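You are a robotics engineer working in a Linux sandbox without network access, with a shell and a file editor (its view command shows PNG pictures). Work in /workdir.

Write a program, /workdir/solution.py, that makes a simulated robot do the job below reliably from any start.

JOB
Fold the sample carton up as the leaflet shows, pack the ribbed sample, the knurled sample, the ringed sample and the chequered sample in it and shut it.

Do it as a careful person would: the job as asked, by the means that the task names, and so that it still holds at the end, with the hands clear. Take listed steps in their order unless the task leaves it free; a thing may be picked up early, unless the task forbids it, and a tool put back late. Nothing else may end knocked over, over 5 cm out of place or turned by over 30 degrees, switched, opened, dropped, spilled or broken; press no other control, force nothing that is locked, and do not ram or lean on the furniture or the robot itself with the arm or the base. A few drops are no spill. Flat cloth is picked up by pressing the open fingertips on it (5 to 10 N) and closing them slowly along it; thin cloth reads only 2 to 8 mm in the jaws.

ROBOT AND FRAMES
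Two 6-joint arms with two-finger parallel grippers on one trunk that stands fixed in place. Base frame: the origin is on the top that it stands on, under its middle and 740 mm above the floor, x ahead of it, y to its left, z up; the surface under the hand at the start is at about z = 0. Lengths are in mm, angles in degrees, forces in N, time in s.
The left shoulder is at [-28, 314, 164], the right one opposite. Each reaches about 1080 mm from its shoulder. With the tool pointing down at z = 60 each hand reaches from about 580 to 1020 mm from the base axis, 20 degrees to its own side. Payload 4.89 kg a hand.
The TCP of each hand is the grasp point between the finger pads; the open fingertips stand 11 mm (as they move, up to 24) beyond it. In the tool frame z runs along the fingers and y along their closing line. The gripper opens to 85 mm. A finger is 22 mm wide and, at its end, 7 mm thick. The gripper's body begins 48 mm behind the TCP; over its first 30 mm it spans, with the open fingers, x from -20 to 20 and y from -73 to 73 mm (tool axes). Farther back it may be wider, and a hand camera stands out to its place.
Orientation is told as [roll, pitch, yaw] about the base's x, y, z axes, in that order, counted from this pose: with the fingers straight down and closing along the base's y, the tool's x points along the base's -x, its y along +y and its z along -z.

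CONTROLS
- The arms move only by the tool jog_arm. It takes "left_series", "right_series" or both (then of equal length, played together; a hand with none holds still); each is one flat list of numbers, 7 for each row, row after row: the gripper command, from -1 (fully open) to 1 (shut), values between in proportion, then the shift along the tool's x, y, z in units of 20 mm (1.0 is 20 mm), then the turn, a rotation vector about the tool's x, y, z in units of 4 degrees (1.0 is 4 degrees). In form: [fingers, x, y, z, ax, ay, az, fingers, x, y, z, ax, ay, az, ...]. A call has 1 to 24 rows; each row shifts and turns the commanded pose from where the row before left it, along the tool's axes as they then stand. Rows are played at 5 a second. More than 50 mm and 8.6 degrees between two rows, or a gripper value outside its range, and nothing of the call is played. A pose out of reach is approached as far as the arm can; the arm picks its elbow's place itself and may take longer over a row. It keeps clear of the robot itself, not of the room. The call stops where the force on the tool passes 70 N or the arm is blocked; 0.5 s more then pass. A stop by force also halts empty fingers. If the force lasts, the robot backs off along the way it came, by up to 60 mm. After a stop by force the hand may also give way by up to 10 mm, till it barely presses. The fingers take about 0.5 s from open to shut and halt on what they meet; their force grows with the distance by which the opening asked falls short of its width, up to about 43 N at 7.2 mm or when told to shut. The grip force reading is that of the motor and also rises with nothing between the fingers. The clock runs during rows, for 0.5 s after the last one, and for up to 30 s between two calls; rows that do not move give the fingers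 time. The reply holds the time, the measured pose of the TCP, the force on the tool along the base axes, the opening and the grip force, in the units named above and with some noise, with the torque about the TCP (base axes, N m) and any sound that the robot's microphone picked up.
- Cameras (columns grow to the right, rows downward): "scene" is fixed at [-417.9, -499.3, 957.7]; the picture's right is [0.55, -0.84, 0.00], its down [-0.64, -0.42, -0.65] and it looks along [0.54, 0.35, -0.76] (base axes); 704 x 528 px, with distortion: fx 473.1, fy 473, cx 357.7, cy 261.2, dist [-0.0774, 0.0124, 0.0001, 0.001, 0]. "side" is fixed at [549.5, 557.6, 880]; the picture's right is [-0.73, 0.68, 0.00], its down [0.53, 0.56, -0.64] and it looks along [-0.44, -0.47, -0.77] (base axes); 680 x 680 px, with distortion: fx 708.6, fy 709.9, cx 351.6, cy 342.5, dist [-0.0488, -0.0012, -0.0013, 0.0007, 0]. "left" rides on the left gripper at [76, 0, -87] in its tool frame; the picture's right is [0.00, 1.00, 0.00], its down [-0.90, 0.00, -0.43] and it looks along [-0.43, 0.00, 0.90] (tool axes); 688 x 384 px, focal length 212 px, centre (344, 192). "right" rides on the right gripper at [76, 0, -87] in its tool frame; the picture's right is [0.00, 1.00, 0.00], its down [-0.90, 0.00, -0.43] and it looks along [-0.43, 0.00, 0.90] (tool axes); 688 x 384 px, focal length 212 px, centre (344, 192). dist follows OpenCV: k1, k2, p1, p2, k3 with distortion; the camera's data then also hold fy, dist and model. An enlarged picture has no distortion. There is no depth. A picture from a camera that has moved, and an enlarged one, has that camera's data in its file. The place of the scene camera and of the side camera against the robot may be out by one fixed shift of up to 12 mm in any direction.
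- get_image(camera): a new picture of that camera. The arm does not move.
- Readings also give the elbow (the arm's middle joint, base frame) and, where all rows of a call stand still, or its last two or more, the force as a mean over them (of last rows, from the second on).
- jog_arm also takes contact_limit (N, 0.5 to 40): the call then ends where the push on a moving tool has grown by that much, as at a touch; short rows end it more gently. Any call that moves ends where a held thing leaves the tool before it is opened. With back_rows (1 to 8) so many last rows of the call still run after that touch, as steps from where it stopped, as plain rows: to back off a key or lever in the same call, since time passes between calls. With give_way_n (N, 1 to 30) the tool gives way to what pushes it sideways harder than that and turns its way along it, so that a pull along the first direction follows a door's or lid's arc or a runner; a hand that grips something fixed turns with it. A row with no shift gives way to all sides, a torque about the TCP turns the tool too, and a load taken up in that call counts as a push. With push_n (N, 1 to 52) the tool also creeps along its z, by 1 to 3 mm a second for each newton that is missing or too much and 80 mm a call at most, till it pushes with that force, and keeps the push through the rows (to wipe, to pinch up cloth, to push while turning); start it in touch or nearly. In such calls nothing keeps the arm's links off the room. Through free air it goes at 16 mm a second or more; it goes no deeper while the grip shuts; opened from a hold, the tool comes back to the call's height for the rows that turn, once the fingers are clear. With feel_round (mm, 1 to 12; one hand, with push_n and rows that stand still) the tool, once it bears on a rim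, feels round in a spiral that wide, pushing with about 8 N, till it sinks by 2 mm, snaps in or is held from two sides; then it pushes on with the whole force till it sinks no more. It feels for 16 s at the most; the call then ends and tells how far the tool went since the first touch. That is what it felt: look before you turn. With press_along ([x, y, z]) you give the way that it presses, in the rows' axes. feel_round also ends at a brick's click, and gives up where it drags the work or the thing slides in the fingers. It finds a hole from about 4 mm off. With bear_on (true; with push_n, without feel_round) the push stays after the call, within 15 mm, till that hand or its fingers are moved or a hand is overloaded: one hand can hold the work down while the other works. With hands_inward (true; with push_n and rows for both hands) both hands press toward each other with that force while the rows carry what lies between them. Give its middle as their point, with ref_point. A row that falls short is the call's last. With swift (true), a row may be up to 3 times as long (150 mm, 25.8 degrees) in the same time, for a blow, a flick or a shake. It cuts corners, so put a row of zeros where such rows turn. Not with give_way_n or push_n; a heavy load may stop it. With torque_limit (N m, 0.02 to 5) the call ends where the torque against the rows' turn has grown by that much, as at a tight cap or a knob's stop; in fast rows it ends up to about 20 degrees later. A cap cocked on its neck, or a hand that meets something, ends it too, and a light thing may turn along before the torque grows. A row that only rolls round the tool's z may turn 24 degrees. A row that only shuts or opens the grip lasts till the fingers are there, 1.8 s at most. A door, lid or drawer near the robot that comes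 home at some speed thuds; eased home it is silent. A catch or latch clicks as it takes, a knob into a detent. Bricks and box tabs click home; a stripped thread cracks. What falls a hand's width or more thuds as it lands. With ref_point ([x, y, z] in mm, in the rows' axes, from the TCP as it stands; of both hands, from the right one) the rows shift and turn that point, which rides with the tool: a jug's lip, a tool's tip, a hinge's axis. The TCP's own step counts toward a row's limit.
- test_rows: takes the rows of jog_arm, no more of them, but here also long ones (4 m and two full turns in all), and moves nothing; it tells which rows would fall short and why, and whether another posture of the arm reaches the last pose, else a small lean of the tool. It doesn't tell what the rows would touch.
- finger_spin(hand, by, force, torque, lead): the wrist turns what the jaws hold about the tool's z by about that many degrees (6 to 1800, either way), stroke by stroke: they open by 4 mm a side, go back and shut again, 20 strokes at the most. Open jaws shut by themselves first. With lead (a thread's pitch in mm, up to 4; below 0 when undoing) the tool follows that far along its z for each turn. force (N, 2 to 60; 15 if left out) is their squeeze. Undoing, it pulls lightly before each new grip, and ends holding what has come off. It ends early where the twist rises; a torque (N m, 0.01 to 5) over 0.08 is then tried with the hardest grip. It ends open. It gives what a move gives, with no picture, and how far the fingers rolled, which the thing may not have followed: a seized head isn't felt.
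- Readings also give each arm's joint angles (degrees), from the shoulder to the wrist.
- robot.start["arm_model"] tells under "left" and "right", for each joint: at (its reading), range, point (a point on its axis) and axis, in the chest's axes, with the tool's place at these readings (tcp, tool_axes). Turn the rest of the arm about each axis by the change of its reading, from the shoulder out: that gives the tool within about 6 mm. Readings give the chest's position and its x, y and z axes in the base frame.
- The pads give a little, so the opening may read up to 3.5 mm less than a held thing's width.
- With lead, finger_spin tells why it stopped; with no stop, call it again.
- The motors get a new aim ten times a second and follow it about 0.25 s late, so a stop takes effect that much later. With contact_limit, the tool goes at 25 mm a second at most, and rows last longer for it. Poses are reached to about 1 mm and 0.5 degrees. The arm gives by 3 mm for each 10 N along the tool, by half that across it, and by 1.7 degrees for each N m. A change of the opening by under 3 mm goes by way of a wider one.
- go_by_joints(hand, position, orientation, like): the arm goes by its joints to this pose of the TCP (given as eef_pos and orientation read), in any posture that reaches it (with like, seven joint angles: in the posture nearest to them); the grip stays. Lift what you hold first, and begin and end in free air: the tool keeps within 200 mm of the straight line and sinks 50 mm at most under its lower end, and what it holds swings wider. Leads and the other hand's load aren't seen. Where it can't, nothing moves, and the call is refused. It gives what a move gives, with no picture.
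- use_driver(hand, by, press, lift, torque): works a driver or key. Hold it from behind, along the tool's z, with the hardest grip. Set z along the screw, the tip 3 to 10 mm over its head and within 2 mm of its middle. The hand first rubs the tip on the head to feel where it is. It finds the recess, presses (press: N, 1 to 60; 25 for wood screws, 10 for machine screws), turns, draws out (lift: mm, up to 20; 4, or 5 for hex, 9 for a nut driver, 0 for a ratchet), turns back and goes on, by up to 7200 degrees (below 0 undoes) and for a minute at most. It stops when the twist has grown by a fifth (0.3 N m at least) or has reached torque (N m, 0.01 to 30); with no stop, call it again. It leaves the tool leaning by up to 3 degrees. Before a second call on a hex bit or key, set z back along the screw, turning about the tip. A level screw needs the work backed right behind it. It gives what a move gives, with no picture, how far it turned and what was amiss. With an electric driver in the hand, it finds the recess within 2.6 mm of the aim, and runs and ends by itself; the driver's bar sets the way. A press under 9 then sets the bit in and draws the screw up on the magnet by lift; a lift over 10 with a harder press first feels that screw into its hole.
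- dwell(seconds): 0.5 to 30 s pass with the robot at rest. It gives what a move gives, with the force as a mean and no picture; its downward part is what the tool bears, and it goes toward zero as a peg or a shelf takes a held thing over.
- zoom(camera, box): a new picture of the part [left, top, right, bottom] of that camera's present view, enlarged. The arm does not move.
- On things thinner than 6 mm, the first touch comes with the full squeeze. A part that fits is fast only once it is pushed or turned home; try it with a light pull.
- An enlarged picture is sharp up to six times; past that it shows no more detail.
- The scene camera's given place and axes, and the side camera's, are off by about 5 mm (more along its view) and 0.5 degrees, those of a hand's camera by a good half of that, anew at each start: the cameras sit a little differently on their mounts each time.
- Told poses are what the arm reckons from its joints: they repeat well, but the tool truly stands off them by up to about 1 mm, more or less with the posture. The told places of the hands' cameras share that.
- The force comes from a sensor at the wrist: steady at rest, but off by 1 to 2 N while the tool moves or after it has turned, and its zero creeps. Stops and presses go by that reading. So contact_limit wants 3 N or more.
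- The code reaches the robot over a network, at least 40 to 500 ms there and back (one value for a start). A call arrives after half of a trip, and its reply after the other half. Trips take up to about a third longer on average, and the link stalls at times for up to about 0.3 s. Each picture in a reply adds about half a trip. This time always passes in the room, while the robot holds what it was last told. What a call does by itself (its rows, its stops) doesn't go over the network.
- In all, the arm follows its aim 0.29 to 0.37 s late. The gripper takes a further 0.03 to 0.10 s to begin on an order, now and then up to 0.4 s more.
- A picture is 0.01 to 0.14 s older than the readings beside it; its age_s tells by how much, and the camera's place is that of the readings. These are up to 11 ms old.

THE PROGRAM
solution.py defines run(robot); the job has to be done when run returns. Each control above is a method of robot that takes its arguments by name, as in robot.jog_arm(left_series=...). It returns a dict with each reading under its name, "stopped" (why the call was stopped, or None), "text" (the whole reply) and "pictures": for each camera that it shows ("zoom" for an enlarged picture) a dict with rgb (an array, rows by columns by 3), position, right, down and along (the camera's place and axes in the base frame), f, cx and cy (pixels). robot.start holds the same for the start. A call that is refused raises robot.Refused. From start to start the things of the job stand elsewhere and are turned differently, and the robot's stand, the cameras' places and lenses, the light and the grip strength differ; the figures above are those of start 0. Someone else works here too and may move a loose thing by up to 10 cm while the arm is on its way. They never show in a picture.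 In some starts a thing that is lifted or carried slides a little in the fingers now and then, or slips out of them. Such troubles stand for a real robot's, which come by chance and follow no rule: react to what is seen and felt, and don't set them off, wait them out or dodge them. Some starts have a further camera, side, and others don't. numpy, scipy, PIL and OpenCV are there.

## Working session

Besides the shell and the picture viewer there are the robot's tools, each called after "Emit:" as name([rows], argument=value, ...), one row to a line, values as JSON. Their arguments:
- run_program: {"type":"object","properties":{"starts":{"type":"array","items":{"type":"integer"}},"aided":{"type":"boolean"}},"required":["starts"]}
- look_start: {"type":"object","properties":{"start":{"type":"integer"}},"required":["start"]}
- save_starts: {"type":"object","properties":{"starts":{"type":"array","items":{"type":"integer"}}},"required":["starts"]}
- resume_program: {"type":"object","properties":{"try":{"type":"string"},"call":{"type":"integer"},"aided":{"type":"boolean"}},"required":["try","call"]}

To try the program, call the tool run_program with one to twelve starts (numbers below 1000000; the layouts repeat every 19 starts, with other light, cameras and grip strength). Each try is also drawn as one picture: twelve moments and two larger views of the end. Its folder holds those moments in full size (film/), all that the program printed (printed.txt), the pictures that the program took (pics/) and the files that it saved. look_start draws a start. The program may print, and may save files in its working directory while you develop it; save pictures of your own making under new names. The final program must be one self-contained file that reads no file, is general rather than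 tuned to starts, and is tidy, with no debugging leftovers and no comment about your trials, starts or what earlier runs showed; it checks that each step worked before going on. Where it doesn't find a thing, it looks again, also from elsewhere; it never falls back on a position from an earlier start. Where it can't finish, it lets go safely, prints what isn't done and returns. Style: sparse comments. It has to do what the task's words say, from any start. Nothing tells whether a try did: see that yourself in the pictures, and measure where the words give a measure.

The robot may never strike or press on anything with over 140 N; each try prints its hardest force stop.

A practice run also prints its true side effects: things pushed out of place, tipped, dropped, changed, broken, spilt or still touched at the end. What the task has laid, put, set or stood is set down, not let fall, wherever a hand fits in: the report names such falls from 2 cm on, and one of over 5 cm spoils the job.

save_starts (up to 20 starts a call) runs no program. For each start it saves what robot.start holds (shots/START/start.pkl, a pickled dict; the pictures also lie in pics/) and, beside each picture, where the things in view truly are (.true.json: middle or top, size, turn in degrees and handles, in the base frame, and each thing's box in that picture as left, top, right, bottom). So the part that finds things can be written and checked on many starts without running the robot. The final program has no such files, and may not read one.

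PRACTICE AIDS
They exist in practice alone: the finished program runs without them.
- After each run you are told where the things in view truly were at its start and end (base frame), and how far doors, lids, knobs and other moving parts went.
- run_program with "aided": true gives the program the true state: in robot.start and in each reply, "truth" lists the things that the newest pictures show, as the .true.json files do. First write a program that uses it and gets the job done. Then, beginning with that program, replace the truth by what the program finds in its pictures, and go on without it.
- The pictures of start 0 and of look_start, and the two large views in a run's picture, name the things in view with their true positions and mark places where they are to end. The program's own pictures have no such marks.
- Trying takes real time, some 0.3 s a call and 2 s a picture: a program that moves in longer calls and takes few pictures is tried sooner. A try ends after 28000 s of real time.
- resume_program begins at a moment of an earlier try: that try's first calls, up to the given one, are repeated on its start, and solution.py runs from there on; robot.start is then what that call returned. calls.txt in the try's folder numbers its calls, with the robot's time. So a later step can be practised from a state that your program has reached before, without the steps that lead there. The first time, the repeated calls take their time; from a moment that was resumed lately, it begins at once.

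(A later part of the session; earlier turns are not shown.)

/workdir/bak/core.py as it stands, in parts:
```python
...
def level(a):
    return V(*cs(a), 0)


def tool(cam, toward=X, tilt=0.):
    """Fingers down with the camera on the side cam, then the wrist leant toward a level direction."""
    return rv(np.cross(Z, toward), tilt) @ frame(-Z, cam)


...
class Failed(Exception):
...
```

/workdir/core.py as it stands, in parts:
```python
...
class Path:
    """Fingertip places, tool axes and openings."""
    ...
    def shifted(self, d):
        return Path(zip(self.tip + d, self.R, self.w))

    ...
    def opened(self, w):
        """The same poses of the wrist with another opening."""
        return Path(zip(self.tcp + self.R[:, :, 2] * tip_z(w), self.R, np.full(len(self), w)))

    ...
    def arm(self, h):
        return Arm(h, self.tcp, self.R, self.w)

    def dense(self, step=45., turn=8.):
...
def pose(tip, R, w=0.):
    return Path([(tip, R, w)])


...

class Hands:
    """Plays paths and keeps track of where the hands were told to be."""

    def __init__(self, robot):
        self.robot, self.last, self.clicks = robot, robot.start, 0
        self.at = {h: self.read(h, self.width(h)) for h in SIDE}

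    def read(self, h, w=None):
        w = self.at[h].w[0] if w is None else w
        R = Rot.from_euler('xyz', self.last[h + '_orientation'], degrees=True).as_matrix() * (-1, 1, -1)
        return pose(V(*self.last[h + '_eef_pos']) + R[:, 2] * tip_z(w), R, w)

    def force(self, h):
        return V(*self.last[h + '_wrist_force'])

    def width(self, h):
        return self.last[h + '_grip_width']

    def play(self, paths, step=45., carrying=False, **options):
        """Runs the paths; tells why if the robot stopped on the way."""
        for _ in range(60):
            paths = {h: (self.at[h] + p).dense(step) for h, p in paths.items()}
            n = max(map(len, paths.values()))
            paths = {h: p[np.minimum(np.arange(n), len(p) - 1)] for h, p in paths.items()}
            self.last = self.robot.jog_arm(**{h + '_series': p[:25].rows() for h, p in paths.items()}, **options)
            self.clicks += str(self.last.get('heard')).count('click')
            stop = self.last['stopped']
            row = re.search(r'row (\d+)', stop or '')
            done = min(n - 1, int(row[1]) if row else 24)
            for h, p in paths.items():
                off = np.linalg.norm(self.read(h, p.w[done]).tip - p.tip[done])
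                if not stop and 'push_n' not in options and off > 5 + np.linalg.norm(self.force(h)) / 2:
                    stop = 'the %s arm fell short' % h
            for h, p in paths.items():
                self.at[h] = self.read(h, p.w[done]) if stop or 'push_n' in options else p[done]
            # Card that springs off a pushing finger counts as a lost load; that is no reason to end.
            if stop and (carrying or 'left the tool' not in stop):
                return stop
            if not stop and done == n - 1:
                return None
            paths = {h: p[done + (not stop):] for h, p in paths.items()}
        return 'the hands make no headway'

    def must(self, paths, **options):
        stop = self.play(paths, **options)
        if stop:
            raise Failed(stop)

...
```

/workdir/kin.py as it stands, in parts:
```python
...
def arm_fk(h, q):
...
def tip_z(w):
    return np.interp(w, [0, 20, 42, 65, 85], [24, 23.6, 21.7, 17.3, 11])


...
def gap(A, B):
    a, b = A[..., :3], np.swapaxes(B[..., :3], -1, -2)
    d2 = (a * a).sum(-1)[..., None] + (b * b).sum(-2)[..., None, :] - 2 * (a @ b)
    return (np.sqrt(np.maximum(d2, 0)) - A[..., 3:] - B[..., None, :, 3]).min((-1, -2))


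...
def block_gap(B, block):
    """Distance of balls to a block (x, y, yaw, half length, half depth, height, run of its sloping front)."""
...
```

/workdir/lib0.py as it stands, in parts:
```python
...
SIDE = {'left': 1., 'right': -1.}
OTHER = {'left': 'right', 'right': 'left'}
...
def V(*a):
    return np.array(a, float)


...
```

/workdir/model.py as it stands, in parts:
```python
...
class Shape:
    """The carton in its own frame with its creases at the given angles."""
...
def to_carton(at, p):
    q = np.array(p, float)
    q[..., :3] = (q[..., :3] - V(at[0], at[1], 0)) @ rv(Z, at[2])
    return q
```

```bash
cd /workdir && python3 -c "
import pickle,numpy as np,glob,json,cv2
from scipy.spatial.transform import Rotation as Rot
np.set_printoptions(precision=2,suppress=True,linewidth=200)
for i in range(0,19,3):
    s=pickle.load(open(f'shots/{i}/start.pkl','rb'))
    for h in ('left','right'):
        p=s['pictures'][h]; R=Rot.from_euler('xyz',s[h+'_orientation'],degrees=True).as_matrix()*(-1,1,-1)
        print(i,h,R.T@(p['position']-s[h+'_eef_pos']),p['along']@R,p['f'],p['cx'],p['cy'],p['rgb'].shape,p.get('dist'),list(s['pictures']))
for f in sorted(glob.glob('runs/*/pics/*zoom*.json'))[:40:4]:
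    print(f,json.load(open(f)),cv2.imread(f[:-4]+'png').shape)
"; grep -h "bear dz" runs/*/printed.txt | awk '{print $3}' | sort | uniq -c; python3 - <<'E'
import glob,json
n=set()
for f in glob.glob('/workdir/shots/*/pics/*.true.json'):
    for t in json.load(open(f))['things']: n.add(t['name'])
print(sorted(n))
E
```

```text
0 left [ 76.2   -0.08 -87.5 ] [-0.43  0.    0.9 ] 212.2 344.0 192.0 (384, 688, 3) None ['scene', 'right', 'left', 'side']
0 right [ 75.55   0.7  -87.53] [-0.43  0.    0.9 ] 212.2 344.0 192.0 (384, 688, 3) None ['scene', 'right', 'left', 'side']
3 left [ 76.5   -0.07 -87.9 ] [-0.43 -0.    0.9 ] 212.2 344.0 192.0 (384, 688, 3) None ['scene', 'right', 'left', 'side']
3 right [ 75.5   -0.82 -87.  ] [-0.43 -0.    0.9 ] 212.2 344.0 192.0 (384, 688, 3) None ['scene', 'right', 'left', 'side']
6 left [ 76.2   0.  -87.7] [-0.43 -0.    0.9 ] 212.2 344.0 192.0 (384, 688, 3) None ['scene', 'right', 'left', 'side']
6 right [ 76.95   0.49 -86.73] [-0.43 -0.    0.9 ] 212.2 344.0 192.0 (384, 688, 3) None ['scene', 'right', 'left', 'side']
9 left [ 76.4   0.3 -88.1] [-0.43 -0.    0.9 ] 212.2 344.0 192.0 (384, 688, 3) None ['scene', 'right', 'left', 'side']
9 right [ 77.45  -0.25 -87.04] [-0.43 -0.    0.9 ] 212.2 344.0 192.0 (384, 688, 3) None ['scene', 'right', 'left', 'side']
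12 left [ 76.25  -0.35 -88.13] [-0.43  0.    0.9 ] 212.2 344.0 192.0 (384, 688, 3) None ['scene', 'right', 'left', 'side']
12 right [ 75.75   0.83 -87.23] [-0.43  0.    0.9 ] 212.2 344.0 192.0 (384, 688, 3) None ['scene', 'right', 'left', 'side']
15 left [ 76.4   -0.32 -87.8 ] [-0.43  0.    0.9 ] 212.2 344.0 192.0 (384, 688, 3) None ['scene', 'right', 'left', 'side']
15 right [ 75.65   0.2  -87.03] [-0.43 -0.    0.9 ] 212.2 344.0 192.0 (384, 688, 3) None ['scene', 'right', 'left', 'side']
18 left [ 76.4   0.  -87.7] [-0.43 -0.    0.9 ] 212.2 344.0 192.0 (384, 688, 3) None ['scene', 'right', 'left', 'side']
18 right [ 76.35  -0.67 -87.03] [-0.43 -0.    0.9 ] 212.2 344.0 192.0 (384, 688, 3) None ['scene', 'right', 'left', 'side']
runs/002_start1/pics/001_zoom.json {'position': [129.8, 814.6, 635.6], 'right': [-0.9947, -0.1025, 0.0], 'down': [-0.0603, 0.5857, -0.8083], 'along': [0.0828, -0.804, -0.5888], 'f': 929.8, 'cx': 645.0, 'cy': 299.8, 'age_s': 0.063} (525, 704, 3)
runs/003_start1/pics/004_zoom.json {'position': [129.8, 814.6, 635.6], 'right': [-0.9947, -0.1025, 0.0], 'down': [-0.0603, 0.5857, -0.8083], 'along': [0.0828, -0.804, -0.5888], 'f': 2830.7, 'cx': 1307.1, 'cy': 216.0, 'age_s': 0.097} (525, 704, 3)
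runs/005_start6/pics/007_zoom.json {'position': [218.3, 99.7, 292.3], 'right': [0.004, 1.0, 0.0032], 'down': [1.0, -0.004, 0.0014], 'along': [0.0014, 0.0032, -1.0], 'f': 424.5, 'cx': 344.0, 'cy': 288.0, 'age_s': 0.037} (384, 688, 3)
runs/006_start6/pics/010_zoom.json {'position': [249.5, -260.6, 299.5], 'right': [-1.0, 0.005, 0.0002], 'down': [0.0002, 0.0038, 1.0], 'along': [0.005, 1.0, -0.0038], 'f': 509.4, 'cx': 344.0, 'cy': 312.0, 'age_s': 0.016} (384, 688, 3)
runs/006_start6/pics/020_zoom.json {'position': [568.6, 692.6, 667.9], 'right': [-0.8913, 0.4535, 0.0], 'down': [0.2955, 0.5809, -0.7584], 'along': [-0.3439, -0.676, -0.6517], 'f': 2454.6, 'cx': -90.6, 'cy': 499.4, 'age_s': 0.105} (525, 704, 3)
      2 -0.0
      2 -0.1
      3 -0.2
      2 -0.3
      1 -0.4
      3 -0.5
      4 -0.6
      6 -0.7
      3 -0.8
      5 -0.9
      1 -1.3
      1 -1.5
      2 -1.6
      1 -4.3
      2 0.0
      2 0.1
      3 0.2
      5 0.3
      1 0.4
['chequered sample', 'knurled sample', 'ribbed sample', 'ringed sample', 'sample board', 'sample carton', 'sample carton back wall', 'sample carton inside', 'sample carton leaflet', 'sample carton left back ear', 'sample carton left front ear', 'sample carton left lid wing', 'sample carton left side', 'sample carton lid', 'sample carton lid flap']
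```

```bash
cd /workdir && cat runs/050*/printed.txt | cut -c1-220 | tail -90; cat runs/044*/printed.txt | cut -c1-220 | tail -30
```

```text
  roll t259 F [-5.8  8.4  1.1] e [-0.7  1.3  0.9] w 9.2 169,185,-74 fw=90 iw=108 lfe=90 ls=88 wt=72 
  pull t260 F [-7.8  4.5  8. ] e [-0.7  1.4  2.8] w 9.2 169,185,-74 fw=90 iw=108 lfe=90 ls=88 wt=72 
  pull t261 F [-10.1   2.7  15.4] e [-0.7  1.4  4.8] w 9.2 169,185,-74 fw=90 iw=108 lfe=90 ls=88 wt=72 
  pull t263 F [-9.9  2.9 21.9] e [-0.6  1.5  6.8] w 9.2 169,185,-74 fw=90 iw=108 lfe=90 ls=88 wt=72 
  pull t264 F [-11.5   2.4  26.7] e [-0.6  1.5  8.7] w 9.2 169,185,-74 fw=90 iw=107 lfe=90 ls=88 wt=73 
  pull t265 F [-12.    1.   33.3] e [-0.5  1.6 10.6] w 9.2 169,185,-74 fw=90 iw=106 lfe=90 ls=88 wt=74 
  pull t267 F [-12.5   0.3  36. ] e [-0.4  1.6 12.4] w 9.2 169,185,-74 fw=90 iw=104 lfe=90 ls=89 wt=76 
  press t274 F [0.8 0.8 1.7] e [-0.3 -0.1 -0. ] w 0.0 169,184,-74 fw=90 iw=104 lfe=90 ls=89 wt=75 
  press t276 F [0.8 0.2 5.9] e [-0.1 -0.2  1.9] w 0.0 169,184,-74 fw=90 iw=103 lfe=90 ls=89 wt=76 
  press t277 F [ 1.6 -0.5 12. ] e [-0.2  0.   4.2] w 0.0 169,184,-74 fw=90 iw=98 lfe=90 ls=89 wt=81 click, click
  press t278 F [ 2.4 -1.5 17.8] e [-0.2  0.5  7.1] w 0.0 169,184,-74 fw=90 iw=98 lfe=90 ls=89 wt=81 
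  press t280 F [ 3.  -0.9 24.3] e [-0.3  0.5  9.9] w 0.0 169,184,-74 fw=90 iw=98 lfe=90 ls=89 wt=82 
  press t281 F [ 3.6 -1.3 31.1] e [-0.4  0.7 12.5] w 0.0 169,184,-74 fw=90 iw=95 lfe=90 ls=89 wt=84 
  press t282 F [ 4.3 -2.4 36. ] e [-0.5  0.8 15. ] w 0.0 169,184,-74 fw=90 iw=91 lfe=90 ls=89 wt=88 
  press t283 F [ 4.6 -3.4 43.1] e [-0.4  1.3 17.8] w 0.0 169,184,-74 fw=90 iw=88 lfe=90 ls=89 wt=91 
  free t287 F [-2.9  2.9 -0.8] e [ 0.  -0.8  0. ] w 34.4 169,184,-74 fw=89 iw=88 lfe=90 ls=89 wt=91 
  located [169. 184. -74.] off [1. 1. 0.]
plan ('wing', -1) left [169. 184. -74.] cost 15 room 13 1 t 287
  bear dz -1.3 True felt 15.9 is [ 0.3 -0.9 -0.9]
  pried t315 F [ 0.2 -0.2  0.3] e [0.2 0.2 0.1] w 0.0 169,184,-74 rlw=21 
  over t328 F [-2.6  1.8  2.4] e [-4.6  0.4  6.8] w 0.0 169,184,-74 rlw=144 
  done t330 F [-0.   0.2  0.2] e [-4.6  0.2  5.7] w 0.0 169,184,-74 rlw=85 
  located [169. 184. -74.] off [0. 0. 0.]
plan ('wing', 1) left [ 189.  184. -104.] cost 30 room 14 5 t 330
  pinched 9.7
  slid [ 0.3 -0.2  1.4]
  located [ 188.  185. -104.] off [-1.  1.  0.]
plan ('wing', 1) left [ 208.  185. -104.] cost 30 room 29 2 t 358
  pinched 9.7
  slid [-2.7 -0.6  7. ]
  located [ 206.  185. -104.] off [-2.  0.  0.]
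plan ('wing', 1) left [ 206.  185. -104.] cost 30 room 30 1 t 367
  bear dz -1.6 True felt 13.2 is [-0.1  4.   0.1]
  pried t413 F [-0.2 -0.   0.2] e [ 0.6 -0.1 -0.1] w 0.0 207,187,-105 llw=14 
  over t427 F [2.1 0.8 2.4] e [1.1 0.3 0.6] w 0.0 207,187,-105 llw=156 
  done t429 F [ 0.4  0.3 -0.6] e [ 0.1  0.3 -1.2] w 0.0 207,187,-105 llw=93 
  located [ 207.  187. -105.] off [ 1.  2. -1.]
plan flap left [ 287.  187. -105.] cost 15 room 15 5 t 429
  pinched 2.8
  slid [-1.  -0.9 -0.1]
  located [ 288.  186. -103.] off [ 1. -1.  2.]
plan flap left [ 288.  186. -103.] cost 15 room 11 1 t 466
  bear dz -0.9 True felt 14.9 is [ 1.6  0.6 -0.9]
  pried t489 F [-0.4  0.4 -0.2] e [-0.5  0.3  0.1] w 0.0 290,186,-102 lf=20 
  over t494 F [-1.2 -3.4 -0.5] e [-0.5 -0.9  0.3] w 0.0 290,186,-102 lf=100 
  done t496 F [-0.6  0.4 -0.5] e [-0.2 -0.2  0.2] w 0.0 290,186,-102 lf=53 
  located [ 290.  186. -102.] off [2. 0. 1.]
plan back right [ 290.  186. -102.] cost 15 room 13 1 t 496
  pinch t528 F [-0.3  0.6  0.5] e [-1.3 15.4 58.2] w 30.8 290,185,-102 llw=93 lid=-1 
  up t533 F [-0.6 -0.   2. ] e [ 1.  14.4 58.2] w 0.0 290,185,-102 bw=-2 
  free t544 F [ 0.1 -0.1 -0.3] e [-0.2 15.  58.6] w 30.0 291,185,-102 bw=-1 
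  located [ 291.  185. -102.] off [ 1. -1.  0.]
plan pack right room 19 0 [ 0.1 -0.5 -0.9]
  lifted t556 F [ 0.2 -0.5 -0.5] e [ 0.3 -0.1 -0.4] w 46.1 291,185,-102  
  put -3.0 t565 F [-0.1 -0.   0.4] e [-0.3 -0.1 -0. ] w 46.1 291,185,-102  
  located [ 291.  185. -102.] off [0. 0. 0.]
plan pack right room 17 0 [-0.3 -0.  -1. ]
  lifted t576 F [-0.3  0.4 -2.4] e [-0.5 -1.   0.6] w 46.1 291,185,-102  
  put -3.3 t586 F [-0.1 -0.1 -0.2] e [-0.1 -0.4 -0.3] w 46.1 291,185,-102  
  located [ 291.  185. -102.] off [0. 0. 0.]
plan pack right room 20 0 [ 0.  0. -1.]
  lifted t596 F [1.3 0.9 1.3] e [ 0.2 -0.3  0.3] w 46.1 291,185,-102  
  put -2.5 t604 F [-0.3 -0.3 -0.2] e [-0.2  0.2  0.5] w 46.1 291,185,-102  
  located [ 291.  185. -102.] off [0. 0. 0.]
plan pack right room 19 0 [ 0.  0. -1.]
  lifted t615 F [1.2 0.3 1.2] e [ 0.9 -0.5  0.4] w 46.1 291,185,-102  
  put -2.8 t623 F [-0.   0.2  0. ] e [-0.2 -0.4  0.2] w 46.1 291,185,-102  
  located [ 291.  185. -102.] off [0. 0. 0.]
plan lid right [271. 185. -27.] cost 15 room 15 11 t 625
  pinched 2.8
  slid [-0.1  2.3 -2.4]
  located [272. 187. -28.] off [ 1.  2. -1.]
plan lid right [272. 187. -28.] cost 15 room 23 1 t 641
  hold [-53.8  85.8  52.9] [ 0.  -0.7 -0.7] [ 0.  -0.7  0.7]
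  over t651 F [-0.3  1.2 -5.6] e [-0.   0.3  0.4] w 70.8 272,187,-28 bw=0 lid=-0 
  over t653 F [-0.5  1.3 -5.4] e [-0.  -0.2  1.1] w 70.8 272,187,-28 bw=0 lid=-0 
  over t655 F [-0.3  1.3 -5.8] e [-0.4 -0.2  1. ] w 70.8 272,187,-28 bw=0 lid=-0 
  over t656 F [-0.1  1.2 -5.5] e [0.  0.5 0.2] w 70.8 272,187,-28 bw=0 lid=-0 
  over t657 F [-0.5  1.2 -5.4] e [ 0.5 -0.2  1. ] w 70.8 272,186,-28 bw=0 lid=-0 
  let go t658 F [-0.4  1.4 -5.6] e [ 0.5 -0.3  0.8] w 70.8 272,186,-28 bw=0 lid=-0 
  tuck -25 [ 0.  -0.2 -1. ] -25 [ 0.2  0.5 -0.9]
  low t663 F [-0.   0.9 -5.5] e [ 0.3 -0.1  0.7] w 70.8 272,186,-28 bw=0 lid=-0 
  tuck t665 F [-1.   7.3 -0.5] e [ 0.6 -0.7  0.9] w 0.0 272,186,-28 bw=0 lid=-0 
  tuck t667 F [-0.6  7.1 -0.6] e [ 0.4 -1.   0.7] w 0.0 272,186,-28 bw=0 lid=-0 
  W t667 F [-0.1  1.1 -5.8] e [ 0.4 -0.1  0.7] w 70.8 272,186,-28 bw=0 lid=-0 
  in t669 F [-0.3  7.2 -0.2] e [ 0.1 -0.7  0.3] w 0.0 272,186,-28 bw=0 lid=-0 
  out t670 F [-0.3  1.2 -5.7] e [0.3 0.2 1.5] w 70.8 272,186,-28 bw=0 lid=-0 
  home t672 F [-0.6  1.1 -5.5] e [0.1 0.4 0.8] w 70.8 272,186,-28 bw=0 lid=-0 
  off t675 F [-0.3  1.3 -5.8] e [-0.2 -0.2  0.3] w 70.8 272,186,-28 bw=0 lid=-0 
fw=89 iw=90 lfe=90 rfe=90 wt=89
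plan lid right [215. 109.   5.] cost 15 room 29 1 t 443
  hold [55.4 85.2 54.4] [-0.5 -0.5 -0.7] [-0.1  0.9 -0.5]
  over t452 F [0.2 0.2 0.9] w 70.8 ([215.0, 109.0, 2.0], -175.0, 0) bw=85 llw=91 lid=6 lf=55 rlw=92 
  over t455 F [-0.7 -0.2  3. ] w 70.8 ([215.0, 109.0, 2.0], -175.0, 0) bw=90 llw=91 lid=26 rlw=92 
  over t456 F [-0.8 -1.   2.5] w 70.8 ([215.0, 109.0, 2.0], -175.0, 0) bw=90 llw=91 lid=38 rlw=92 
  over t457 F [-0.3 -1.1  2.3] w 70.8 ([215.0, 109.0, 2.0], -175.0, 0) bw=90 llw=91 lid=47 lf=55 rlw=92 
  over t458 F [-0.4 -0.9  2.3] w 70.8 ([215.0, 109.0, 2.0], -175.0, 0) bw=90 llw=91 lid=54 lf=55 rlw=92 
  let go t459 F [-0.1  0.4  2.6] w 70.8 ([215.0, 109.0, 2.0], -175.0, 0) bw=90 llw=91 lid=54 lf=55 rlw=92 
  tuck 25 [-0.3 -0.2 -0.9] 25 [-0.2  0.5 -0.9]
  low t464 F [0.2 0.  2.8] w 70.8 ([214.0, 112.0, 2.0], -175.0, 0) bw=90 llw=91 lid=66 lf=55 rlw=92 
  tuck t467 F [0.4 4.7 0.8] w 0.0 ([214.0, 108.0, 2.0], -175.0, 0) bw=90 llw=91 lid=68 lf=67 rlw=92 
  tuck t468 F [-0.1  6.8  0.8] w 0.0 ([214.0, 108.0, 2.0], -175.0, 0) bw=90 llw=91 lid=68 lf=94 rlw=92 
  W t468 F [ 0.1 -2.4  1.9] w 71.3 ([214.0, 108.0, 2.0], -175.0, 0) bw=90 llw=91 lid=68 lf=94 rlw=92 
  in t470 F [0.1 6.7 0.3] w 0.0 ([214.0, 110.0, 2.0], -175.0, 0) bw=90 llw=91 lid=78 lf=102 
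  out t472 F [0.  0.1 2.8] w 70.8 ([214.0, 113.0, 2.0], -175.0, 0) bw=87 llw=91 lid=80 lf=93 
  home t474 F [-0.6  1.5  3.3] w 70.8 ([214.0, 114.0, 2.0], -175.0, 0) bw=88 llw=91 lid=92 lf=87 
  off t476 F [-0.2  0.6  1.1] w 70.8 ([214.0, 110.0, 2.0], -176.0, 0) bw=88 llw=91 lid=92 lf=87 
bw=88 fw=89 iw=88 lbe=89 llw=91 ls=90 lid=92 rbe=90 rfe=90 rlw=92 wt=91
bw=88 fw=89 iw=88 lbe=89 llw=91 ls=90 lid=92 rbe=90 rfe=90 rlw=92 wt=91
```

```bash
cd /workdir && cat > act.py <<'E'


PARK = {h: pose(V(400, 540 * s, 310), tool(-X)) for h, s in SIDE.items()}
SWERVES = [(high, level(a) * d + Z * z) for high, d, z in (
    (85, 0, 0), (85, 45, 0), (85, 100, 0), (170, 0, 0), (85, 90, 140), (265, 0, 0), (265, 80, 0), (345, 0, 0))
    for a in range(0, 360 if d else 1, 45)]


class Cell(Hands):
    """Takes the hands past each other, the carton and the things on the table."""

    def __init__(self, robot):
        super().__init__(robot)
        self.blocks, self.shape = [], Shape({})
        self.holder = self.loaded = self.place = None

    def free(self, A, blocks=None):
        return np.min([A.room(), A.hand[:, 0, 0] + 85] + [block_gap(A.all, b) for b in blocks or self.blocks], 0)

    def room(self, h, path, other=None, carton=True, blocks=None):
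        A = path.arm(h)
        r = [self.free(A, blocks)]
        if other is not None:
            r.append(gap(A.all, other.arm(OTHER[h]).all))
        if carton and self.place is not None:
            r.append(self.shape.gap(to_carton(self.place, A.end)) + 6)
            if self.loaded == h:
                load = np.c_[path.tip + Z * 8, np.full(len(path), 30)][:, None]
                r.append(self.shape.gap(to_carton(self.place, load)))
        return np.min(r, 0)

    def route(self, h, a, b, high, swerve):
        a1, b1 = (p.shifted(Z * max(0, high - p.tip[0, 2])) for p in (a, b))
        q = (a1 + b1).arm(h).q
        n = 2 + int(abs(q[1] - q[0]).max() / 7) + 3 * swerve.any()
        P, R = arm_fk(h, np.linspace(q[0], q[1], n))
        w = np.linspace(a.w[0], b.w[0], n)
        tip = P + R[:, :, 2] * tip_z(w)[:, None] + np.sin(np.linspace(0, np.pi, n))[:, None] * swerve
        tip[:, 2] = np.maximum(tip[:, 2], high)
        return (a + a1 + Path(zip(tip, R, w))[1:] + b).dense()

    def best_route(self, h, a, b, other, carton=True):
        best = None
        for high, swerve in SWERVES:
            path = self.route(h, a, b, high, swerve)
            r = self.room(h, path, other, carton)
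            gone = np.r_[0, np.cumsum(np.linalg.norm(np.diff(path.tip, axis=0), axis=1))]
            grace = np.maximum(12 - r[0] - gone / 12, (12 - r[-1] - (gone[-1] - gone) / 12) * (r[-1] > 0))
            score = (r + np.maximum(grace, 0)).min()
            if best is None or score > best[0]:
                best = score, path
            if score >= 10 or r[-1] < 0:
                break
        return best

    def arrange(self, goals):
        """Brings the hands to their goals: together if that is clear, else in turn, else by way of their rest."""
        options = []
        if len(goals) == 2:
            routes = {h: self.best_route(h, self.at[h], g, None) for h, g in goals.items()}
            paths = evened({h: p for h, (_, p) in routes.items()})
            A, B = (p.arm(h).all for h, p in paths.items())
            apart = gap(A, B)
            lagged = min(gap(A[1:], B[:-1]).min(), gap(A[:-1], B[1:]).min()) - 10
            lagged += max(0, 22 - min(apart[0], apart[-1]))
            options.append((min(lagged, *(s for s, _ in routes.values())), [paths]))
        moves, known = list(goals.items()), {}
        rests = [r for r in ([], ['left'], ['right'], ['left', 'right'], ['right', 'left']) if {*r} <= {*goals} - {self.loaded}]
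        for order in ([(h, PARK[h]) for h in rest] + moves[::k] for rest in rests for k in (1, -1)):
            if options and options[-1][0] >= 8:
                break
            at, steps, score = dict(self.at), [], 99
            for h, g in order:
                key = id(at[h]), id(g), id(at[OTHER[h]])
                s, path = known[key] = known.get(key) or self.best_route(h, at[h], g, at[OTHER[h]])
                at[h], score = g, min(score, s)
                steps.append({h: path})
            options.append((score, steps))
        score, steps = max(options, key=lambda o: o[0])
        if score < -3:
            raise Failed('there is no clear way for the arms')
        for paths in steps:
            self.must({h: p[1:] + p[-1] for h, p in paths.items()}, carrying=bool(self.loaded))
            for h in paths:
                self.at[h] = self.read(h)

    def lower(self, goals):
        self.must({h: g.shifted(Z * 22) for h, g in goals.items()}, step=22)
        self.must({h: g[[0, 0]] for h, g in goals.items()}, step=5, contact_limit=12)

    def hold(self, h, force):
        spot, self.holder = self.at[h].tip[0], h
        self.must({h: self.at[h][[0] * 8]}, push_n=force, bear_on=True, press_along=(-self.at[h].R[0, 2]).tolist())
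        if abs(self.at[h].tip[0, 2] - spot[2] + 3) > 7:
            raise Failed('the holding finger is not on the carton')

    def release(self):
        h, self.holder = self.holder, None
        if h:
            self.play({h: self.at[h].shifted(Z * 12 - self.at[h].R[0, :, 2] * 20)}, step=12)
            self.at[h] = self.read(h)

    def retreat(self):
        """Lets go of whatever the hands touch; the holder goes last."""
        for h in sorted(SIDE, key=lambda h: h == self.holder):
            self.at[h] = self.read(h)
            if self.at[h].tip[0, 2] < 180:
                pinching = self.width(h) > self.at[h].w[0] + 1.5
                at = self.at[h].opened(min(85, self.width(h) + 10)) if pinching else self.at[h]
                self.play({h: at[[0, 0]] + at.shifted(-at.R[0, :, 2] * 60)}, step=15)
                self.at[h] = self.read(h)
        self.holder = self.loaded = None

    def bear(self, h, start, out, push):
        """Feels for the table and then a panel's edge near start; tells their offset and how far the hand gives."""
        near = start.shifted(out * 8)
        idle, dz = self.force(h), 0.
        for _ in range(4):
            dz -= 1.8
            self.must({h: near.shifted(Z * dz)[[0, 0]]}, step=1.1)
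            felt = (self.force(h) - idle)[2]
            if felt > 2:
                break
        dz += felt / 3.5 + .2
        self.must({h: near.shifted(Z * dz)})
        self.play({h: start.shifted(Z * dz - out * 6)}, step=2, contact_limit=3)
        felt = 0.
        for _ in range(4):
            self.must({h: self.at[h].shifted(out * (felt - push) / 3.8)[[0, 0]]})
            felt = (self.force(h) - idle) @ out
            if felt > .8 * push:
                break
        offset = self.at[h].tip[0] - start.tip[0] + out * felt / 4
        if felt < push / 2 or abs(offset @ out) > 8:
            raise Failed('the edge is not felt where it was seen')
        return offset, felt / 4
E
python3 - <<'E'
import re
s=open('/workdir/core.py').read()
s=s.replace('''class Hands:''','''def evened(paths):
    """The paths of both hands, the shorter one waiting at its end."""
    n = max(map(len, paths.values()))
    return {h: p[np.minimum(np.arange(n), len(p) - 1)] for h, p in paths.items()}


class Hands:''')
s=s.replace('''            paths = {h: (self.at[h] + p).dense(step) for h, p in paths.items()}
            n = max(map(len, paths.values()))
            paths = {h: p[np.minimum(np.arange(n), len(p) - 1)] for h, p in paths.items()}
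''','''            paths = evened({h: (self.at[h] + p).dense(step) for h, p in paths.items()})
            n = max(map(len, paths.values()))
''')
open('/workdir/core.py','w').write(s)
E
grep -h "stopped\|STOP" runs/*/printed.txt | sed 's/[0-9.]\+/N/g' | sort | uniq -c | sort -rn | head -20; sed -n '/def play/,/def must/p' bak/core.py
```

```text
      6 z_N (N, N, N) N N N ['stopped', 'text', 'N times; it has an f, cx and cy of its own', 'truth', 'pictures']
      6 STOP stopped in row N (right hand): the force on the tool passed its limit at N N (the readings are from after the stop); the commanded pose is now the me
      4 STOP stopped in row N (right hand): the force on the tool passed its limit at N N (the readings are from after the stop); the commanded pose is now the m
      4 STOP stopped in row N (left hand): the held thing left the tool; the commanded pose is now the measured one
      4 STOP stopped in row N (left hand): the force on the tool passed its limit at N N (the readings are from after the stop); the commanded pose is now the mea
      3 STOP stopped in row N (left hand): the force on the tool changed by as much as was asked; the commanded pose now lies on the row's line, as far along as the tool got
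      3     raise Failed(selfNlast['stopped'])
      1 z_all (N, N, N) N N N ['stopped', 'text', 'N times; it has an f, cx and cy of its own', 'truth', 'pictures']
      1 stopped in row N (right hand): the force on the tool changed by as much as was asked; the commanded pose now lies on the row's line, as far along as the tool got [(array([   N, -N,    N]), array([-N,  N,  N]), [N, -N, -N]), (array([ N, -N,    N ]), array([-N,  N,  N]), [N, -N, N])] ([N, N, N], N, N)
      1 right [N] [[ N  N N N  N  -N]] {'stopped': None, 'text': 'right hand would fall short: row N, N, N, N, N, N (row N: the arm would meet the other arm; short by N mm and N degrees; another posture of the arm reaches the last pose)', 'right hand would fall short': 'row N, N, N, N, N, N (row N: the arm would meet the other arm; short by N mm and N degrees; another posture of the arm reaches the last pose)', 'truth': [{'name': 'sample carton', 'centre': [N, N, N], 'size': [N, N, N], 'yaw': N, 'tilt': N, 'foot_top_z': [N, N]}, {'name': 'ribbed sample', 'centre': [N, -N, N], 'size': [N, N, N], 'yaw': -N, 'tilt': N, 'foot_top_z': [N, N]}, {'name': 'sample carton inside', 'top': [N, N, N], 'size': [N, N], 'yaw': N}, {'name': 'knurled sample', 'centre': [N, -N, N], 'size': [N, N, N], 'yaw': -N, 'tilt': N, 'foot_top_z': [N, N]}, {'name': 'ringed sample', 'centre': [N, -N, N], 'size': [N, N, N], 'yaw': -N, 'tilt': N, 'foot_top_z': [N, N]}, {'name': 'chequered sample', 'centre': [N, -N, N], 'size': [N, N, N], 'yaw': -N, 'tilt': N, 'foot_top_z': [N, N]}, {'name': 'backdrop cloth', 'centre': [N, N, N], 'corners': [[N, N, N], [N, N, N], [N, N, N], [N, N, N]], 'top_z': N, 'own_corners': [[N, N, N], [N, N, N], [N, N, N], [N, N, N]], 'lies_open': N}, {'name': 'sample carton inner wall', 'centre': [N, N, N], 'handles':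 [[N, N, N]], 'moves': 'turns', 'axis': [N, -N, N], 'pivot': [N, N, N], 'now': -N, 'shut_open': [N, N]}, {'name': 'sample carton wall top', 'centre': [N, N, N], 'moves': 'turns', 'axis': [N, -N, N], 'pivot': [N, N, N], 'now': -N, 'shut_open': [N, N]}, {'name': 'sample board', 'centre': [N, -N, N], 'size': [N, N, N], 'yaw': -N, 'tilt': N, 'foot_top_z': [N, N]}]}
      1 right [N] [[ N  N N N  N   N]] {'stopped': None, 'text': 'right hand would fall short: row N, N, N, N, N, N (row N: the arm would meet the other arm; short by N mm and N degrees; another posture of the arm reaches the last pose)', 'right hand would fall short': 'row N, N, N, N, N, N (row N: the arm would meet the other arm; short by N mm and N degrees; another posture of the arm reaches the last pose)', 'truth': [{'name': 'sample carton', 'centre': [N, N, N], 'size': [N, N, N], 'yaw': N, 'tilt': N, 'foot_top_z': [N, N]}, {'name': 'ribbed sample', 'centre': [N, -N, N], 'size': [N, N, N], 'yaw': -N, 'tilt': N, 'foot_top_z': [N, N]}, {'name': 'sample carton inside', 'top': [N, N, N], 'size': [N, N], 'yaw': N}, {'name': 'knurled sample', 'centre': [N, -N, N], 'size': [N, N, N], 'yaw': -N, 'tilt': N, 'foot_top_z': [N, N]}, {'name': 'ringed sample', 'centre': [N, -N, N], 'size': [N, N, N], 'yaw': -N, 'tilt': N, 'foot_top_z': [N, N]}, {'name': 'chequered sample', 'centre': [N, -N, N], 'size': [N, N, N], 'yaw': -N, 'tilt': N, 'foot_top_z': [N, N]}, {'name': 'backdrop cloth', 'centre': [N, N, N], 'corners': [[N, N, N], [N, N, N], [N, N, N], [N, N, N]], 'top_z': N, 'own_corners': [[N, N, N], [N, N, N], [N, N, N], [N, N, N]], 'lies_open': N}, {'name': 'sample carton inner wall', 'centre': [N, N, N], 'handles': [[N, N, N]], 'moves': 'turns', 'axis': [N, -N, N], 'pivot': [N, N, N], 'now': -N, 'shut_open': [N, N]}, {'name':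 'sample carton wall top', 'centre': [N, N, N], 'moves': 'turns', 'axis': [N, -N, N], 'pivot': [N, N, N], 'now': -N, 'shut_open': [N, N]}, {'name': 'sample board', 'centre': [N, -N, N], 'size': [N, N, N], 'yaw': -N, 'tilt': N, 'foot_top_z': [N, N]}]}
      1 right [N] [[ N  N  N N N -N]] {'stopped': None, 'text': 'right hand would fall short: row N, N, N, N, N, N (row N: the arm would meet the other arm; short by N mm and N degrees; another posture of the arm reaches the last pose)', 'right hand would fall short': 'row N, N, N, N, N, N (row N: the arm would meet the other arm; short by N mm and N degrees; another posture of the arm reaches the last pose)', 'truth': [{'name': 'sample carton', 'centre': [N, N, N], 'size': [N, N, N], 'yaw': N, 'tilt': N, 'foot_top_z': [N, N]}, {'name': 'ribbed sample', 'centre': [N, -N, N], 'size': [N, N, N], 'yaw': -N, 'tilt': N, 'foot_top_z': [N, N]}, {'name': 'sample carton inside', 'top': [N, N, N], 'size': [N, N], 'yaw': N}, {'name': 'knurled sample', 'centre': [N, -N, N], 'size': [N, N, N], 'yaw': -N, 'tilt': N, 'foot_top_z': [N, N]}, {'name': 'ringed sample', 'centre': [N, -N, N], 'size': [N, N, N], 'yaw': -N, 'tilt': N, 'foot_top_z': [N, N]}, {'name': 'chequered sample', 'centre': [N, -N, N], 'size': [N, N, N], 'yaw': -N, 'tilt': N, 'foot_top_z': [N, N]}, {'name': 'backdrop cloth', 'centre': [N, N, N], 'corners': [[N, N, N], [N, N, N], [N, N, N], [N, N, N]], 'top_z': N, 'own_corners': [[N, N, N], [N, N, N], [N, N, N], [N, N, N]], 'lies_open': N}, {'name': 'sample carton inner wall', 'centre': [N, N, N], 'handles': [[N, N, N]], 'moves': 'turns', 'axis': [N, -N, N], 'pivot': [N, N, N], 'now': -N, 'shut_open': [N, N]}, {'name': 'sample carton wall top', 'centre': [N, N, N], 'moves': 'turns', 'axis': [N, -N, N], 'pivot': [N, N, N], 'now':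 -N, 'shut_open': [N, N]}, {'name': 'sample board', 'centre': [N, -N, N], 'size': [N, N, N], 'yaw': -N, 'tilt': N, 'foot_top_z': [N, N]}]}
      1 right [N] [[ N  N  N N N  N]] {'stopped': None, 'text': 'right hand would fall short: row N, N, N, N, N, N, N, N (row N: the arm would meet the other arm; short by N mm and N degrees; another posture of the arm reaches the last pose)', 'right hand would fall short': 'row N, N, N, N, N, N, N, N (row N: the arm would meet the other arm; short by N mm and N degrees; another posture of the arm reaches the last pose)', 'truth': [{'name': 'sample carton', 'centre': [N, N, N], 'size': [N, N, N], 'yaw': N, 'tilt': N, 'foot_top_z': [N, N]}, {'name': 'ribbed sample', 'centre': [N, -N, N], 'size': [N, N, N], 'yaw': -N, 'tilt': N, 'foot_top_z': [N, N]}, {'name': 'sample carton inside', 'top': [N, N, N], 'size': [N, N], 'yaw': N}, {'name': 'knurled sample', 'centre': [N, -N, N], 'size': [N, N, N], 'yaw': -N, 'tilt': N, 'foot_top_z': [N, N]}, {'name': 'ringed sample', 'centre': [N, -N, N], 'size': [N, N, N], 'yaw': -N, 'tilt': N, 'foot_top_z': [N, N]}, {'name': 'chequered sample', 'centre': [N, -N, N], 'size': [N, N, N], 'yaw': -N, 'tilt': N, 'foot_top_z': [N, N]}, {'name': 'backdrop cloth', 'centre': [N, N, N], 'corners': [[N, N, N], [N, N, N], [N, N, N], [N, N, N]], 'top_z': N, 'own_corners': [[N, N, N], [N, N, N], [N, N, N], [N, N, N]], 'lies_open': N}, {'name': 'sample carton inner wall', 'centre': [N, N, N], 'handles': [[N, N, N]], 'moves': 'turns', 'axis': [N, -N, N], 'pivot': [N, N, N], 'now': -N, 'shut_open': [N, N]}, {'name': 'sample carton wall top', 'centre': [N, N, N], 'moves': 'turns', 'axis': [N, -N, N], 'pivot': [N, N, N], 'now': -N, 'shut_open': [N, N]}, {'name': 'sample board', 'centre': [N, -N, N], 'size': [N, N, N], 'yaw':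 -N, 'tilt': N, 'foot_top_z': [N, N]}]}
      1 right [N] [[ N   N N N  N -N]] {'stopped': None, 'text': 'right hand would fall short: row N (row N: the arm would meet the other arm; short by N mm and N degrees; another posture of the arm reaches the last pose)', 'right hand would fall short': 'row N (row N: the arm would meet the other arm; short by N mm and N degrees; another posture of the arm reaches the last pose)', 'truth': [{'name': 'sample carton', 'centre': [N, N, N], 'size': [N, N, N], 'yaw': N, 'tilt': N, 'foot_top_z': [N, N]}, {'name': 'ribbed sample', 'centre': [N, -N, N], 'size': [N, N, N], 'yaw': -N, 'tilt': N, 'foot_top_z': [N, N]}, {'name': 'sample carton inside', 'top': [N, N, N], 'size': [N, N], 'yaw': N}, {'name': 'knurled sample', 'centre': [N, -N, N], 'size': [N, N, N], 'yaw': -N, 'tilt': N, 'foot_top_z': [N, N]}, {'name': 'ringed sample', 'centre': [N, -N, N], 'size': [N, N, N], 'yaw': -N, 'tilt': N, 'foot_top_z': [N, N]}, {'name': 'chequered sample', 'centre': [N, -N, N], 'size': [N, N, N], 'yaw': -N, 'tilt': N, 'foot_top_z': [N, N]}, {'name': 'backdrop cloth', 'centre': [N, N, N], 'corners': [[N, N, N], [N, N, N], [N, N, N], [N, N, N]], 'top_z': N, 'own_corners': [[N, N, N], [N, N, N], [N, N, N], [N, N, N]], 'lies_open': N}, {'name': 'sample carton inner wall', 'centre': [N, N, N], 'handles': [[N, N, N]], 'moves': 'turns', 'axis': [N, -N, N], 'pivot': [N, N, N], 'now': -N, 'shut_open': [N, N]}, {'name': 'sample carton wall top', 'centre': [N, N, N], 'moves': 'turns', 'axis': [N, -N, N], 'pivot': [N, N, N], 'now': -N, 'shut_open': [N, N]}, {'name': 'sample board', 'centre': [N, -N, N], 'size': [N, N, N], 'yaw': -N, 'tilt': N, 'foot_top_z': [N, N]}]}
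      1 right [N] [[ N   N N N  N  N]] {'stopped': None, 'text': 'right hand would fall short: row N (row N: the arm would meet the other arm; short by N mm and N degrees; another posture of the arm reaches the last pose)', 'right hand would fall short': 'row N (row N: the arm would meet the other arm; short by N mm and N degrees; another posture of the arm reaches the last pose)', 'truth': [{'name': 'sample carton', 'centre': [N, N, N], 'size': [N, N, N], 'yaw': N, 'tilt': N, 'foot_top_z': [N, N]}, {'name': 'ribbed sample', 'centre': [N, -N, N], 'size': [N, N, N], 'yaw': -N, 'tilt': N, 'foot_top_z': [N, N]}, {'name': 'sample carton inside', 'top': [N, N, N], 'size': [N, N], 'yaw': N}, {'name': 'knurled sample', 'centre': [N, -N, N], 'size': [N, N, N], 'yaw': -N, 'tilt': N, 'foot_top_z': [N, N]}, {'name': 'ringed sample', 'centre': [N, -N, N], 'size': [N, N, N], 'yaw': -N, 'tilt': N, 'foot_top_z': [N, N]}, {'name': 'chequered sample', 'centre': [N, -N, N], 'size': [N, N, N], 'yaw': -N, 'tilt': N, 'foot_top_z': [N, N]}, {'name': 'backdrop cloth', 'centre': [N, N, N], 'corners': [[N, N, N], [N, N, N], [N, N, N], [N, N, N]], 'top_z': N, 'own_corners': [[N, N, N], [N, N, N], [N, N, N], [N, N, N]], 'lies_open': N}, {'name': 'sample carton inner wall', 'centre': [N, N, N], 'handles': [[N, N, N]], 'moves': 'turns', 'axis': [N, -N, N], 'pivot': [N, N, N], 'now': -N, 'shut_open': [N, N]}, {'name': 'sample carton wall top', 'centre': [N, N, N], 'moves': 'turns', 'axis': [N, -N, N], 'pivot': [N, N, N], 'now': -N, 'shut_open': [N, N]}, {'name': 'sample board', 'centre': [N, -N, N], 'size': [N, N, N], 'yaw': -N, 'tilt': N, 'foot_top_z': [N, N]}]}
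      1 left [N] [[ N  -N N N  N N]] {'stopped': None, 'text': 'every row is in reach', 'every row is in reach': '', 'truth': [{'name': 'sample carton', 'centre': [N, N, N], 'size': [N, N, N], 'yaw': N, 'tilt': N, 'foot_top_z': [N, N]}, {'name': 'ribbed sample', 'centre': [N, -N, N], 'size': [N, N, N], 'yaw': -N, 'tilt': N, 'foot_top_z': [N, N]}, {'name': 'sample carton inside', 'top': [N, N, N], 'size': [N, N], 'yaw': N}, {'name': 'knurled sample', 'centre': [N, -N, N], 'size': [N, N, N], 'yaw': -N, 'tilt': N, 'foot_top_z': [N, N]}, {'name': 'ringed sample', 'centre': [N, -N, N], 'size': [N, N, N], 'yaw': -N, 'tilt': N, 'foot_top_z': [N, N]}, {'name': 'chequered sample', 'centre': [N, -N, N], 'size': [N, N, N], 'yaw': -N, 'tilt': N, 'foot_top_z': [N, N]}, {'name': 'backdrop cloth', 'centre': [N, N, N], 'corners': [[N, N, N], [N, N, N], [N, N, N], [N, N, N]], 'top_z': N, 'own_corners': [[N, N, N], [N, N, N], [N, N, N], [N, N, N]], 'lies_open': N}, {'name': 'sample carton inner wall', 'centre': [N, N, N], 'handles': [[N, N, N]], 'moves': 'turns', 'axis': [N, -N, N], 'pivot': [N, N, N], 'now': -N, 'shut_open': [N, N]}, {'name': 'sample carton wall top', 'centre': [N, N, N], 'moves': 'turns', 'axis': [N, -N, N], 'pivot': [N, N, N], 'now': -N, 'shut_open': [N, N]}, {'name': 'sample board', 'centre': [N, -N, N], 'size': [N, N, N], 'yaw': -N, 'tilt': N, 'foot_top_z': [N, N]}]}
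      1 left [N] [[ N  -N N N  N -N]] {'stopped': None, 'text': 'every row is in reach', 'every row is in reach': '', 'truth': [{'name': 'sample carton', 'centre': [N, N, N], 'size': [N, N, N], 'yaw': N, 'tilt': N, 'foot_top_z': [N, N]}, {'name': 'ribbed sample', 'centre': [N, -N, N], 'size': [N, N, N], 'yaw': -N, 'tilt': N, 'foot_top_z': [N, N]}, {'name': 'sample carton inside', 'top': [N, N, N], 'size': [N, N], 'yaw': N}, {'name': 'knurled sample', 'centre': [N, -N, N], 'size': [N, N, N], 'yaw': -N, 'tilt': N, 'foot_top_z': [N, N]}, {'name': 'ringed sample', 'centre': [N, -N, N], 'size': [N, N, N], 'yaw': -N, 'tilt': N, 'foot_top_z': [N, N]}, {'name': 'chequered sample', 'centre': [N, -N, N], 'size': [N, N, N], 'yaw': -N, 'tilt': N, 'foot_top_z': [N, N]}, {'name': 'backdrop cloth', 'centre': [N, N, N], 'corners': [[N, N, N], [N, N, N], [N, N, N], [N, N, N]], 'top_z': N, 'own_corners': [[N, N, N], [N, N, N], [N, N, N], [N, N, N]], 'lies_open': N}, {'name': 'sample carton inner wall', 'centre': [N, N, N], 'handles': [[N, N, N]], 'moves': 'turns', 'axis': [N, -N, N], 'pivot': [N, N, N], 'now': -N, 'shut_open': [N, N]}, {'name': 'sample carton wall top', 'centre': [N, N, N], 'moves': 'turns', 'axis': [N, -N, N], 'pivot': [N, N, N], 'now': -N, 'shut_open': [N, N]}, {'name': 'sample board', 'centre': [N, -N, N], 'size': [N, N, N], 'yaw': -N, 'tilt': N, 'foot_top_z': [N, N]}]}
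      1 left [-N] [[ N -N N N  N N]] {'stopped': None, 'text': "left hand would fall short: row N, N, N (row N: the arm would meet the robot's body; short by N mm and N degrees; no clear posture reaches the last pose from here; it does with the tool turned by [-N, -N, N] degrees about the base axes)", 'left hand would fall short': "row N, N, N (row N: the arm would meet the robot's body; short by N mm and N degrees; no clear posture reaches the last pose from here; it does with the tool turned by [-N, -N, N] degrees about the base axes)", 'truth': [{'name': 'sample carton', 'centre': [N, N, N], 'size': [N, N, N], 'yaw': N, 'tilt': N, 'foot_top_z': [N, N]}, {'name': 'ribbed sample', 'centre': [N, -N, N], 'size': [N, N, N], 'yaw': -N, 'tilt': N, 'foot_top_z': [N, N]}, {'name': 'sample carton inside', 'top': [N, N, N], 'size': [N, N], 'yaw': N}, {'name': 'knurled sample', 'centre': [N, -N, N], 'size': [N, N, N], 'yaw': -N, 'tilt': N, 'foot_top_z': [N, N]}, {'name': 'ringed sample', 'centre': [N, -N, N], 'size': [N, N, N], 'yaw': -N, 'tilt': N, 'foot_top_z': [N, N]}, {'name': 'chequered sample', 'centre': [N, -N, N], 'size': [N, N, N], 'yaw': -N, 'tilt': N, 'foot_top_z': [N, N]}, {'name': 'backdrop cloth', 'centre': [N, N, N], 'corners': [[N, N, N], [N, N, N], [N, N, N], [N, N, N]], 'top_z': N, 'own_corners': [[N, N, N], [N, N, N], [N, N, N], [N, N, N]], 'lies_open': N}, {'name': 'sample carton inner wall', 'centre': [N, N, N], 'handles': [[N, N, N]], 'moves': 'turns', 'axis': [N, -N, N], 'pivot': [N, N, N], 'now': -N, 'shut_open': [N, N]}, {'name': 'sample carton wall top', 'centre': [N, N, N], 'moves': 'turns', 'axis': [N, -N, N], 'pivot': [N, N, N], 'now': -N, 'shut_open': [N, N]}, {'name': 'sample board', 'centre': [N, -N, N], 'size': [N, N, N], 'yaw': -N, 'tilt': N, 'foot_top_z':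 [N, N]}]}
      1 left [-N] [[ N -N N N  N -N]] {'stopped': None, 'text': "left hand would fall short: row N, N (row N: the arm would meet the robot's body; short by N mm and N degrees; no clear posture reaches the last pose from here; it does with the tool turned by [N, N, N] degrees about the base axes)", 'left hand would fall short': "row N, N (row N: the arm would meet the robot's body; short by N mm and N degrees; no clear posture reaches the last pose from here; it does with the tool turned by [N, N, N] degrees about the base axes)", 'truth': [{'name': 'sample carton', 'centre': [N, N, N], 'size': [N, N, N], 'yaw': N, 'tilt': N, 'foot_top_z': [N, N]}, {'name': 'ribbed sample', 'centre': [N, -N, N], 'size': [N, N, N], 'yaw': -N, 'tilt': N, 'foot_top_z': [N, N]}, {'name': 'sample carton inside', 'top': [N, N, N], 'size': [N, N], 'yaw': N}, {'name': 'knurled sample', 'centre': [N, -N, N], 'size': [N, N, N], 'yaw': -N, 'tilt': N, 'foot_top_z': [N, N]}, {'name': 'ringed sample', 'centre': [N, -N, N], 'size': [N, N, N], 'yaw': -N, 'tilt': N, 'foot_top_z': [N, N]}, {'name': 'chequered sample', 'centre': [N, -N, N], 'size': [N, N, N], 'yaw': -N, 'tilt': N, 'foot_top_z': [N, N]}, {'name': 'backdrop cloth', 'centre': [N, N, N], 'corners': [[N, N, N], [N, N, N], [N, N, N], [N, N, N]], 'top_z': N, 'own_corners': [[N, N, N], [N, N, N], [N, N, N], [N, N, N]], 'lies_open': N}, {'name': 'sample carton inner wall', 'centre': [N, N, N], 'handles': [[N, N, N]], 'moves': 'turns', 'axis': [N, -N, N], 'pivot': [N, N, N], 'now': -N, 'shut_open': [N, N]}, {'name': 'sample carton wall top', 'centre': [N, N, N], 'moves': 'turns', 'axis': [N, -N, N], 'pivot': [N, N, N], 'now': -N, 'shut_open': [N, N]}, {'name': 'sample board', 'centre': [N, -N, N], 'size': [N, N, N], 'yaw': -N, 'tilt': N, 'foot_top_z':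 [N, N]}]}
      1 ['stopped', 'text', 'time_s', 'left_eef_pos', 'left_orientation', 'left_wrist_force', 'left_moment', 'left_grip_width', 'left_gripper_force', 'left_joint angles', 'left_elbow', 'right_eef_pos', 'right_orientation', 'right_wrist_force', 'right_moment', 'right_grip_width', 'right_gripper_force', 'right_joint angles', 'right_elbow', "right joints allow a turn about the tool's z of", 'chest position', 'chest axes', 'truth', 'pictures'] []
    def play(self, paths, step=45., carrying=False, **options):
        """Runs the paths; False if the robot stopped on the way."""
        while True:
            paths = {h: (self.at[h] + p).dense(step) for h, p in paths.items()}
            n = max(map(len, paths.values()))
            paths = {h: p[np.minimum(np.arange(n), len(p) - 1)] for h, p in paths.items()}
            done = min(n - 1, 24)
            self.last = self.robot.jog_arm(**{h + '_series': self.rows(p[:25]) for h, p in paths.items()}, **options)
            stop = self.last['stopped']
            for h, p in paths.items():
                self.at[h] = p[done]
            if stop:
                row = re.search(r'row (\d+)', stop)
                done = int(row[1]) if row else done
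            if stop or 'push_n' in options:
                self.at.update({h: self.read(h, p.w[done]) for h, p in paths.items()})
            if stop and (carrying or 'left the tool' not in stop):
                if 'contact_limit' not in options: print('STOP', stop[:150])
                return False
            if stop:
                print('  slip-stop', done)
                self.slips += 1
                if self.slips > 200:
                    raise Failed(stop)
                done -= 1
            elif done == n - 1:
                return True
            paths = {h: p[done + 1:] for h, p in paths.items()}

    def move(self, h, path, **options):
        return self.play({h: path}, **options)

    def must(self, paths, **options):
```

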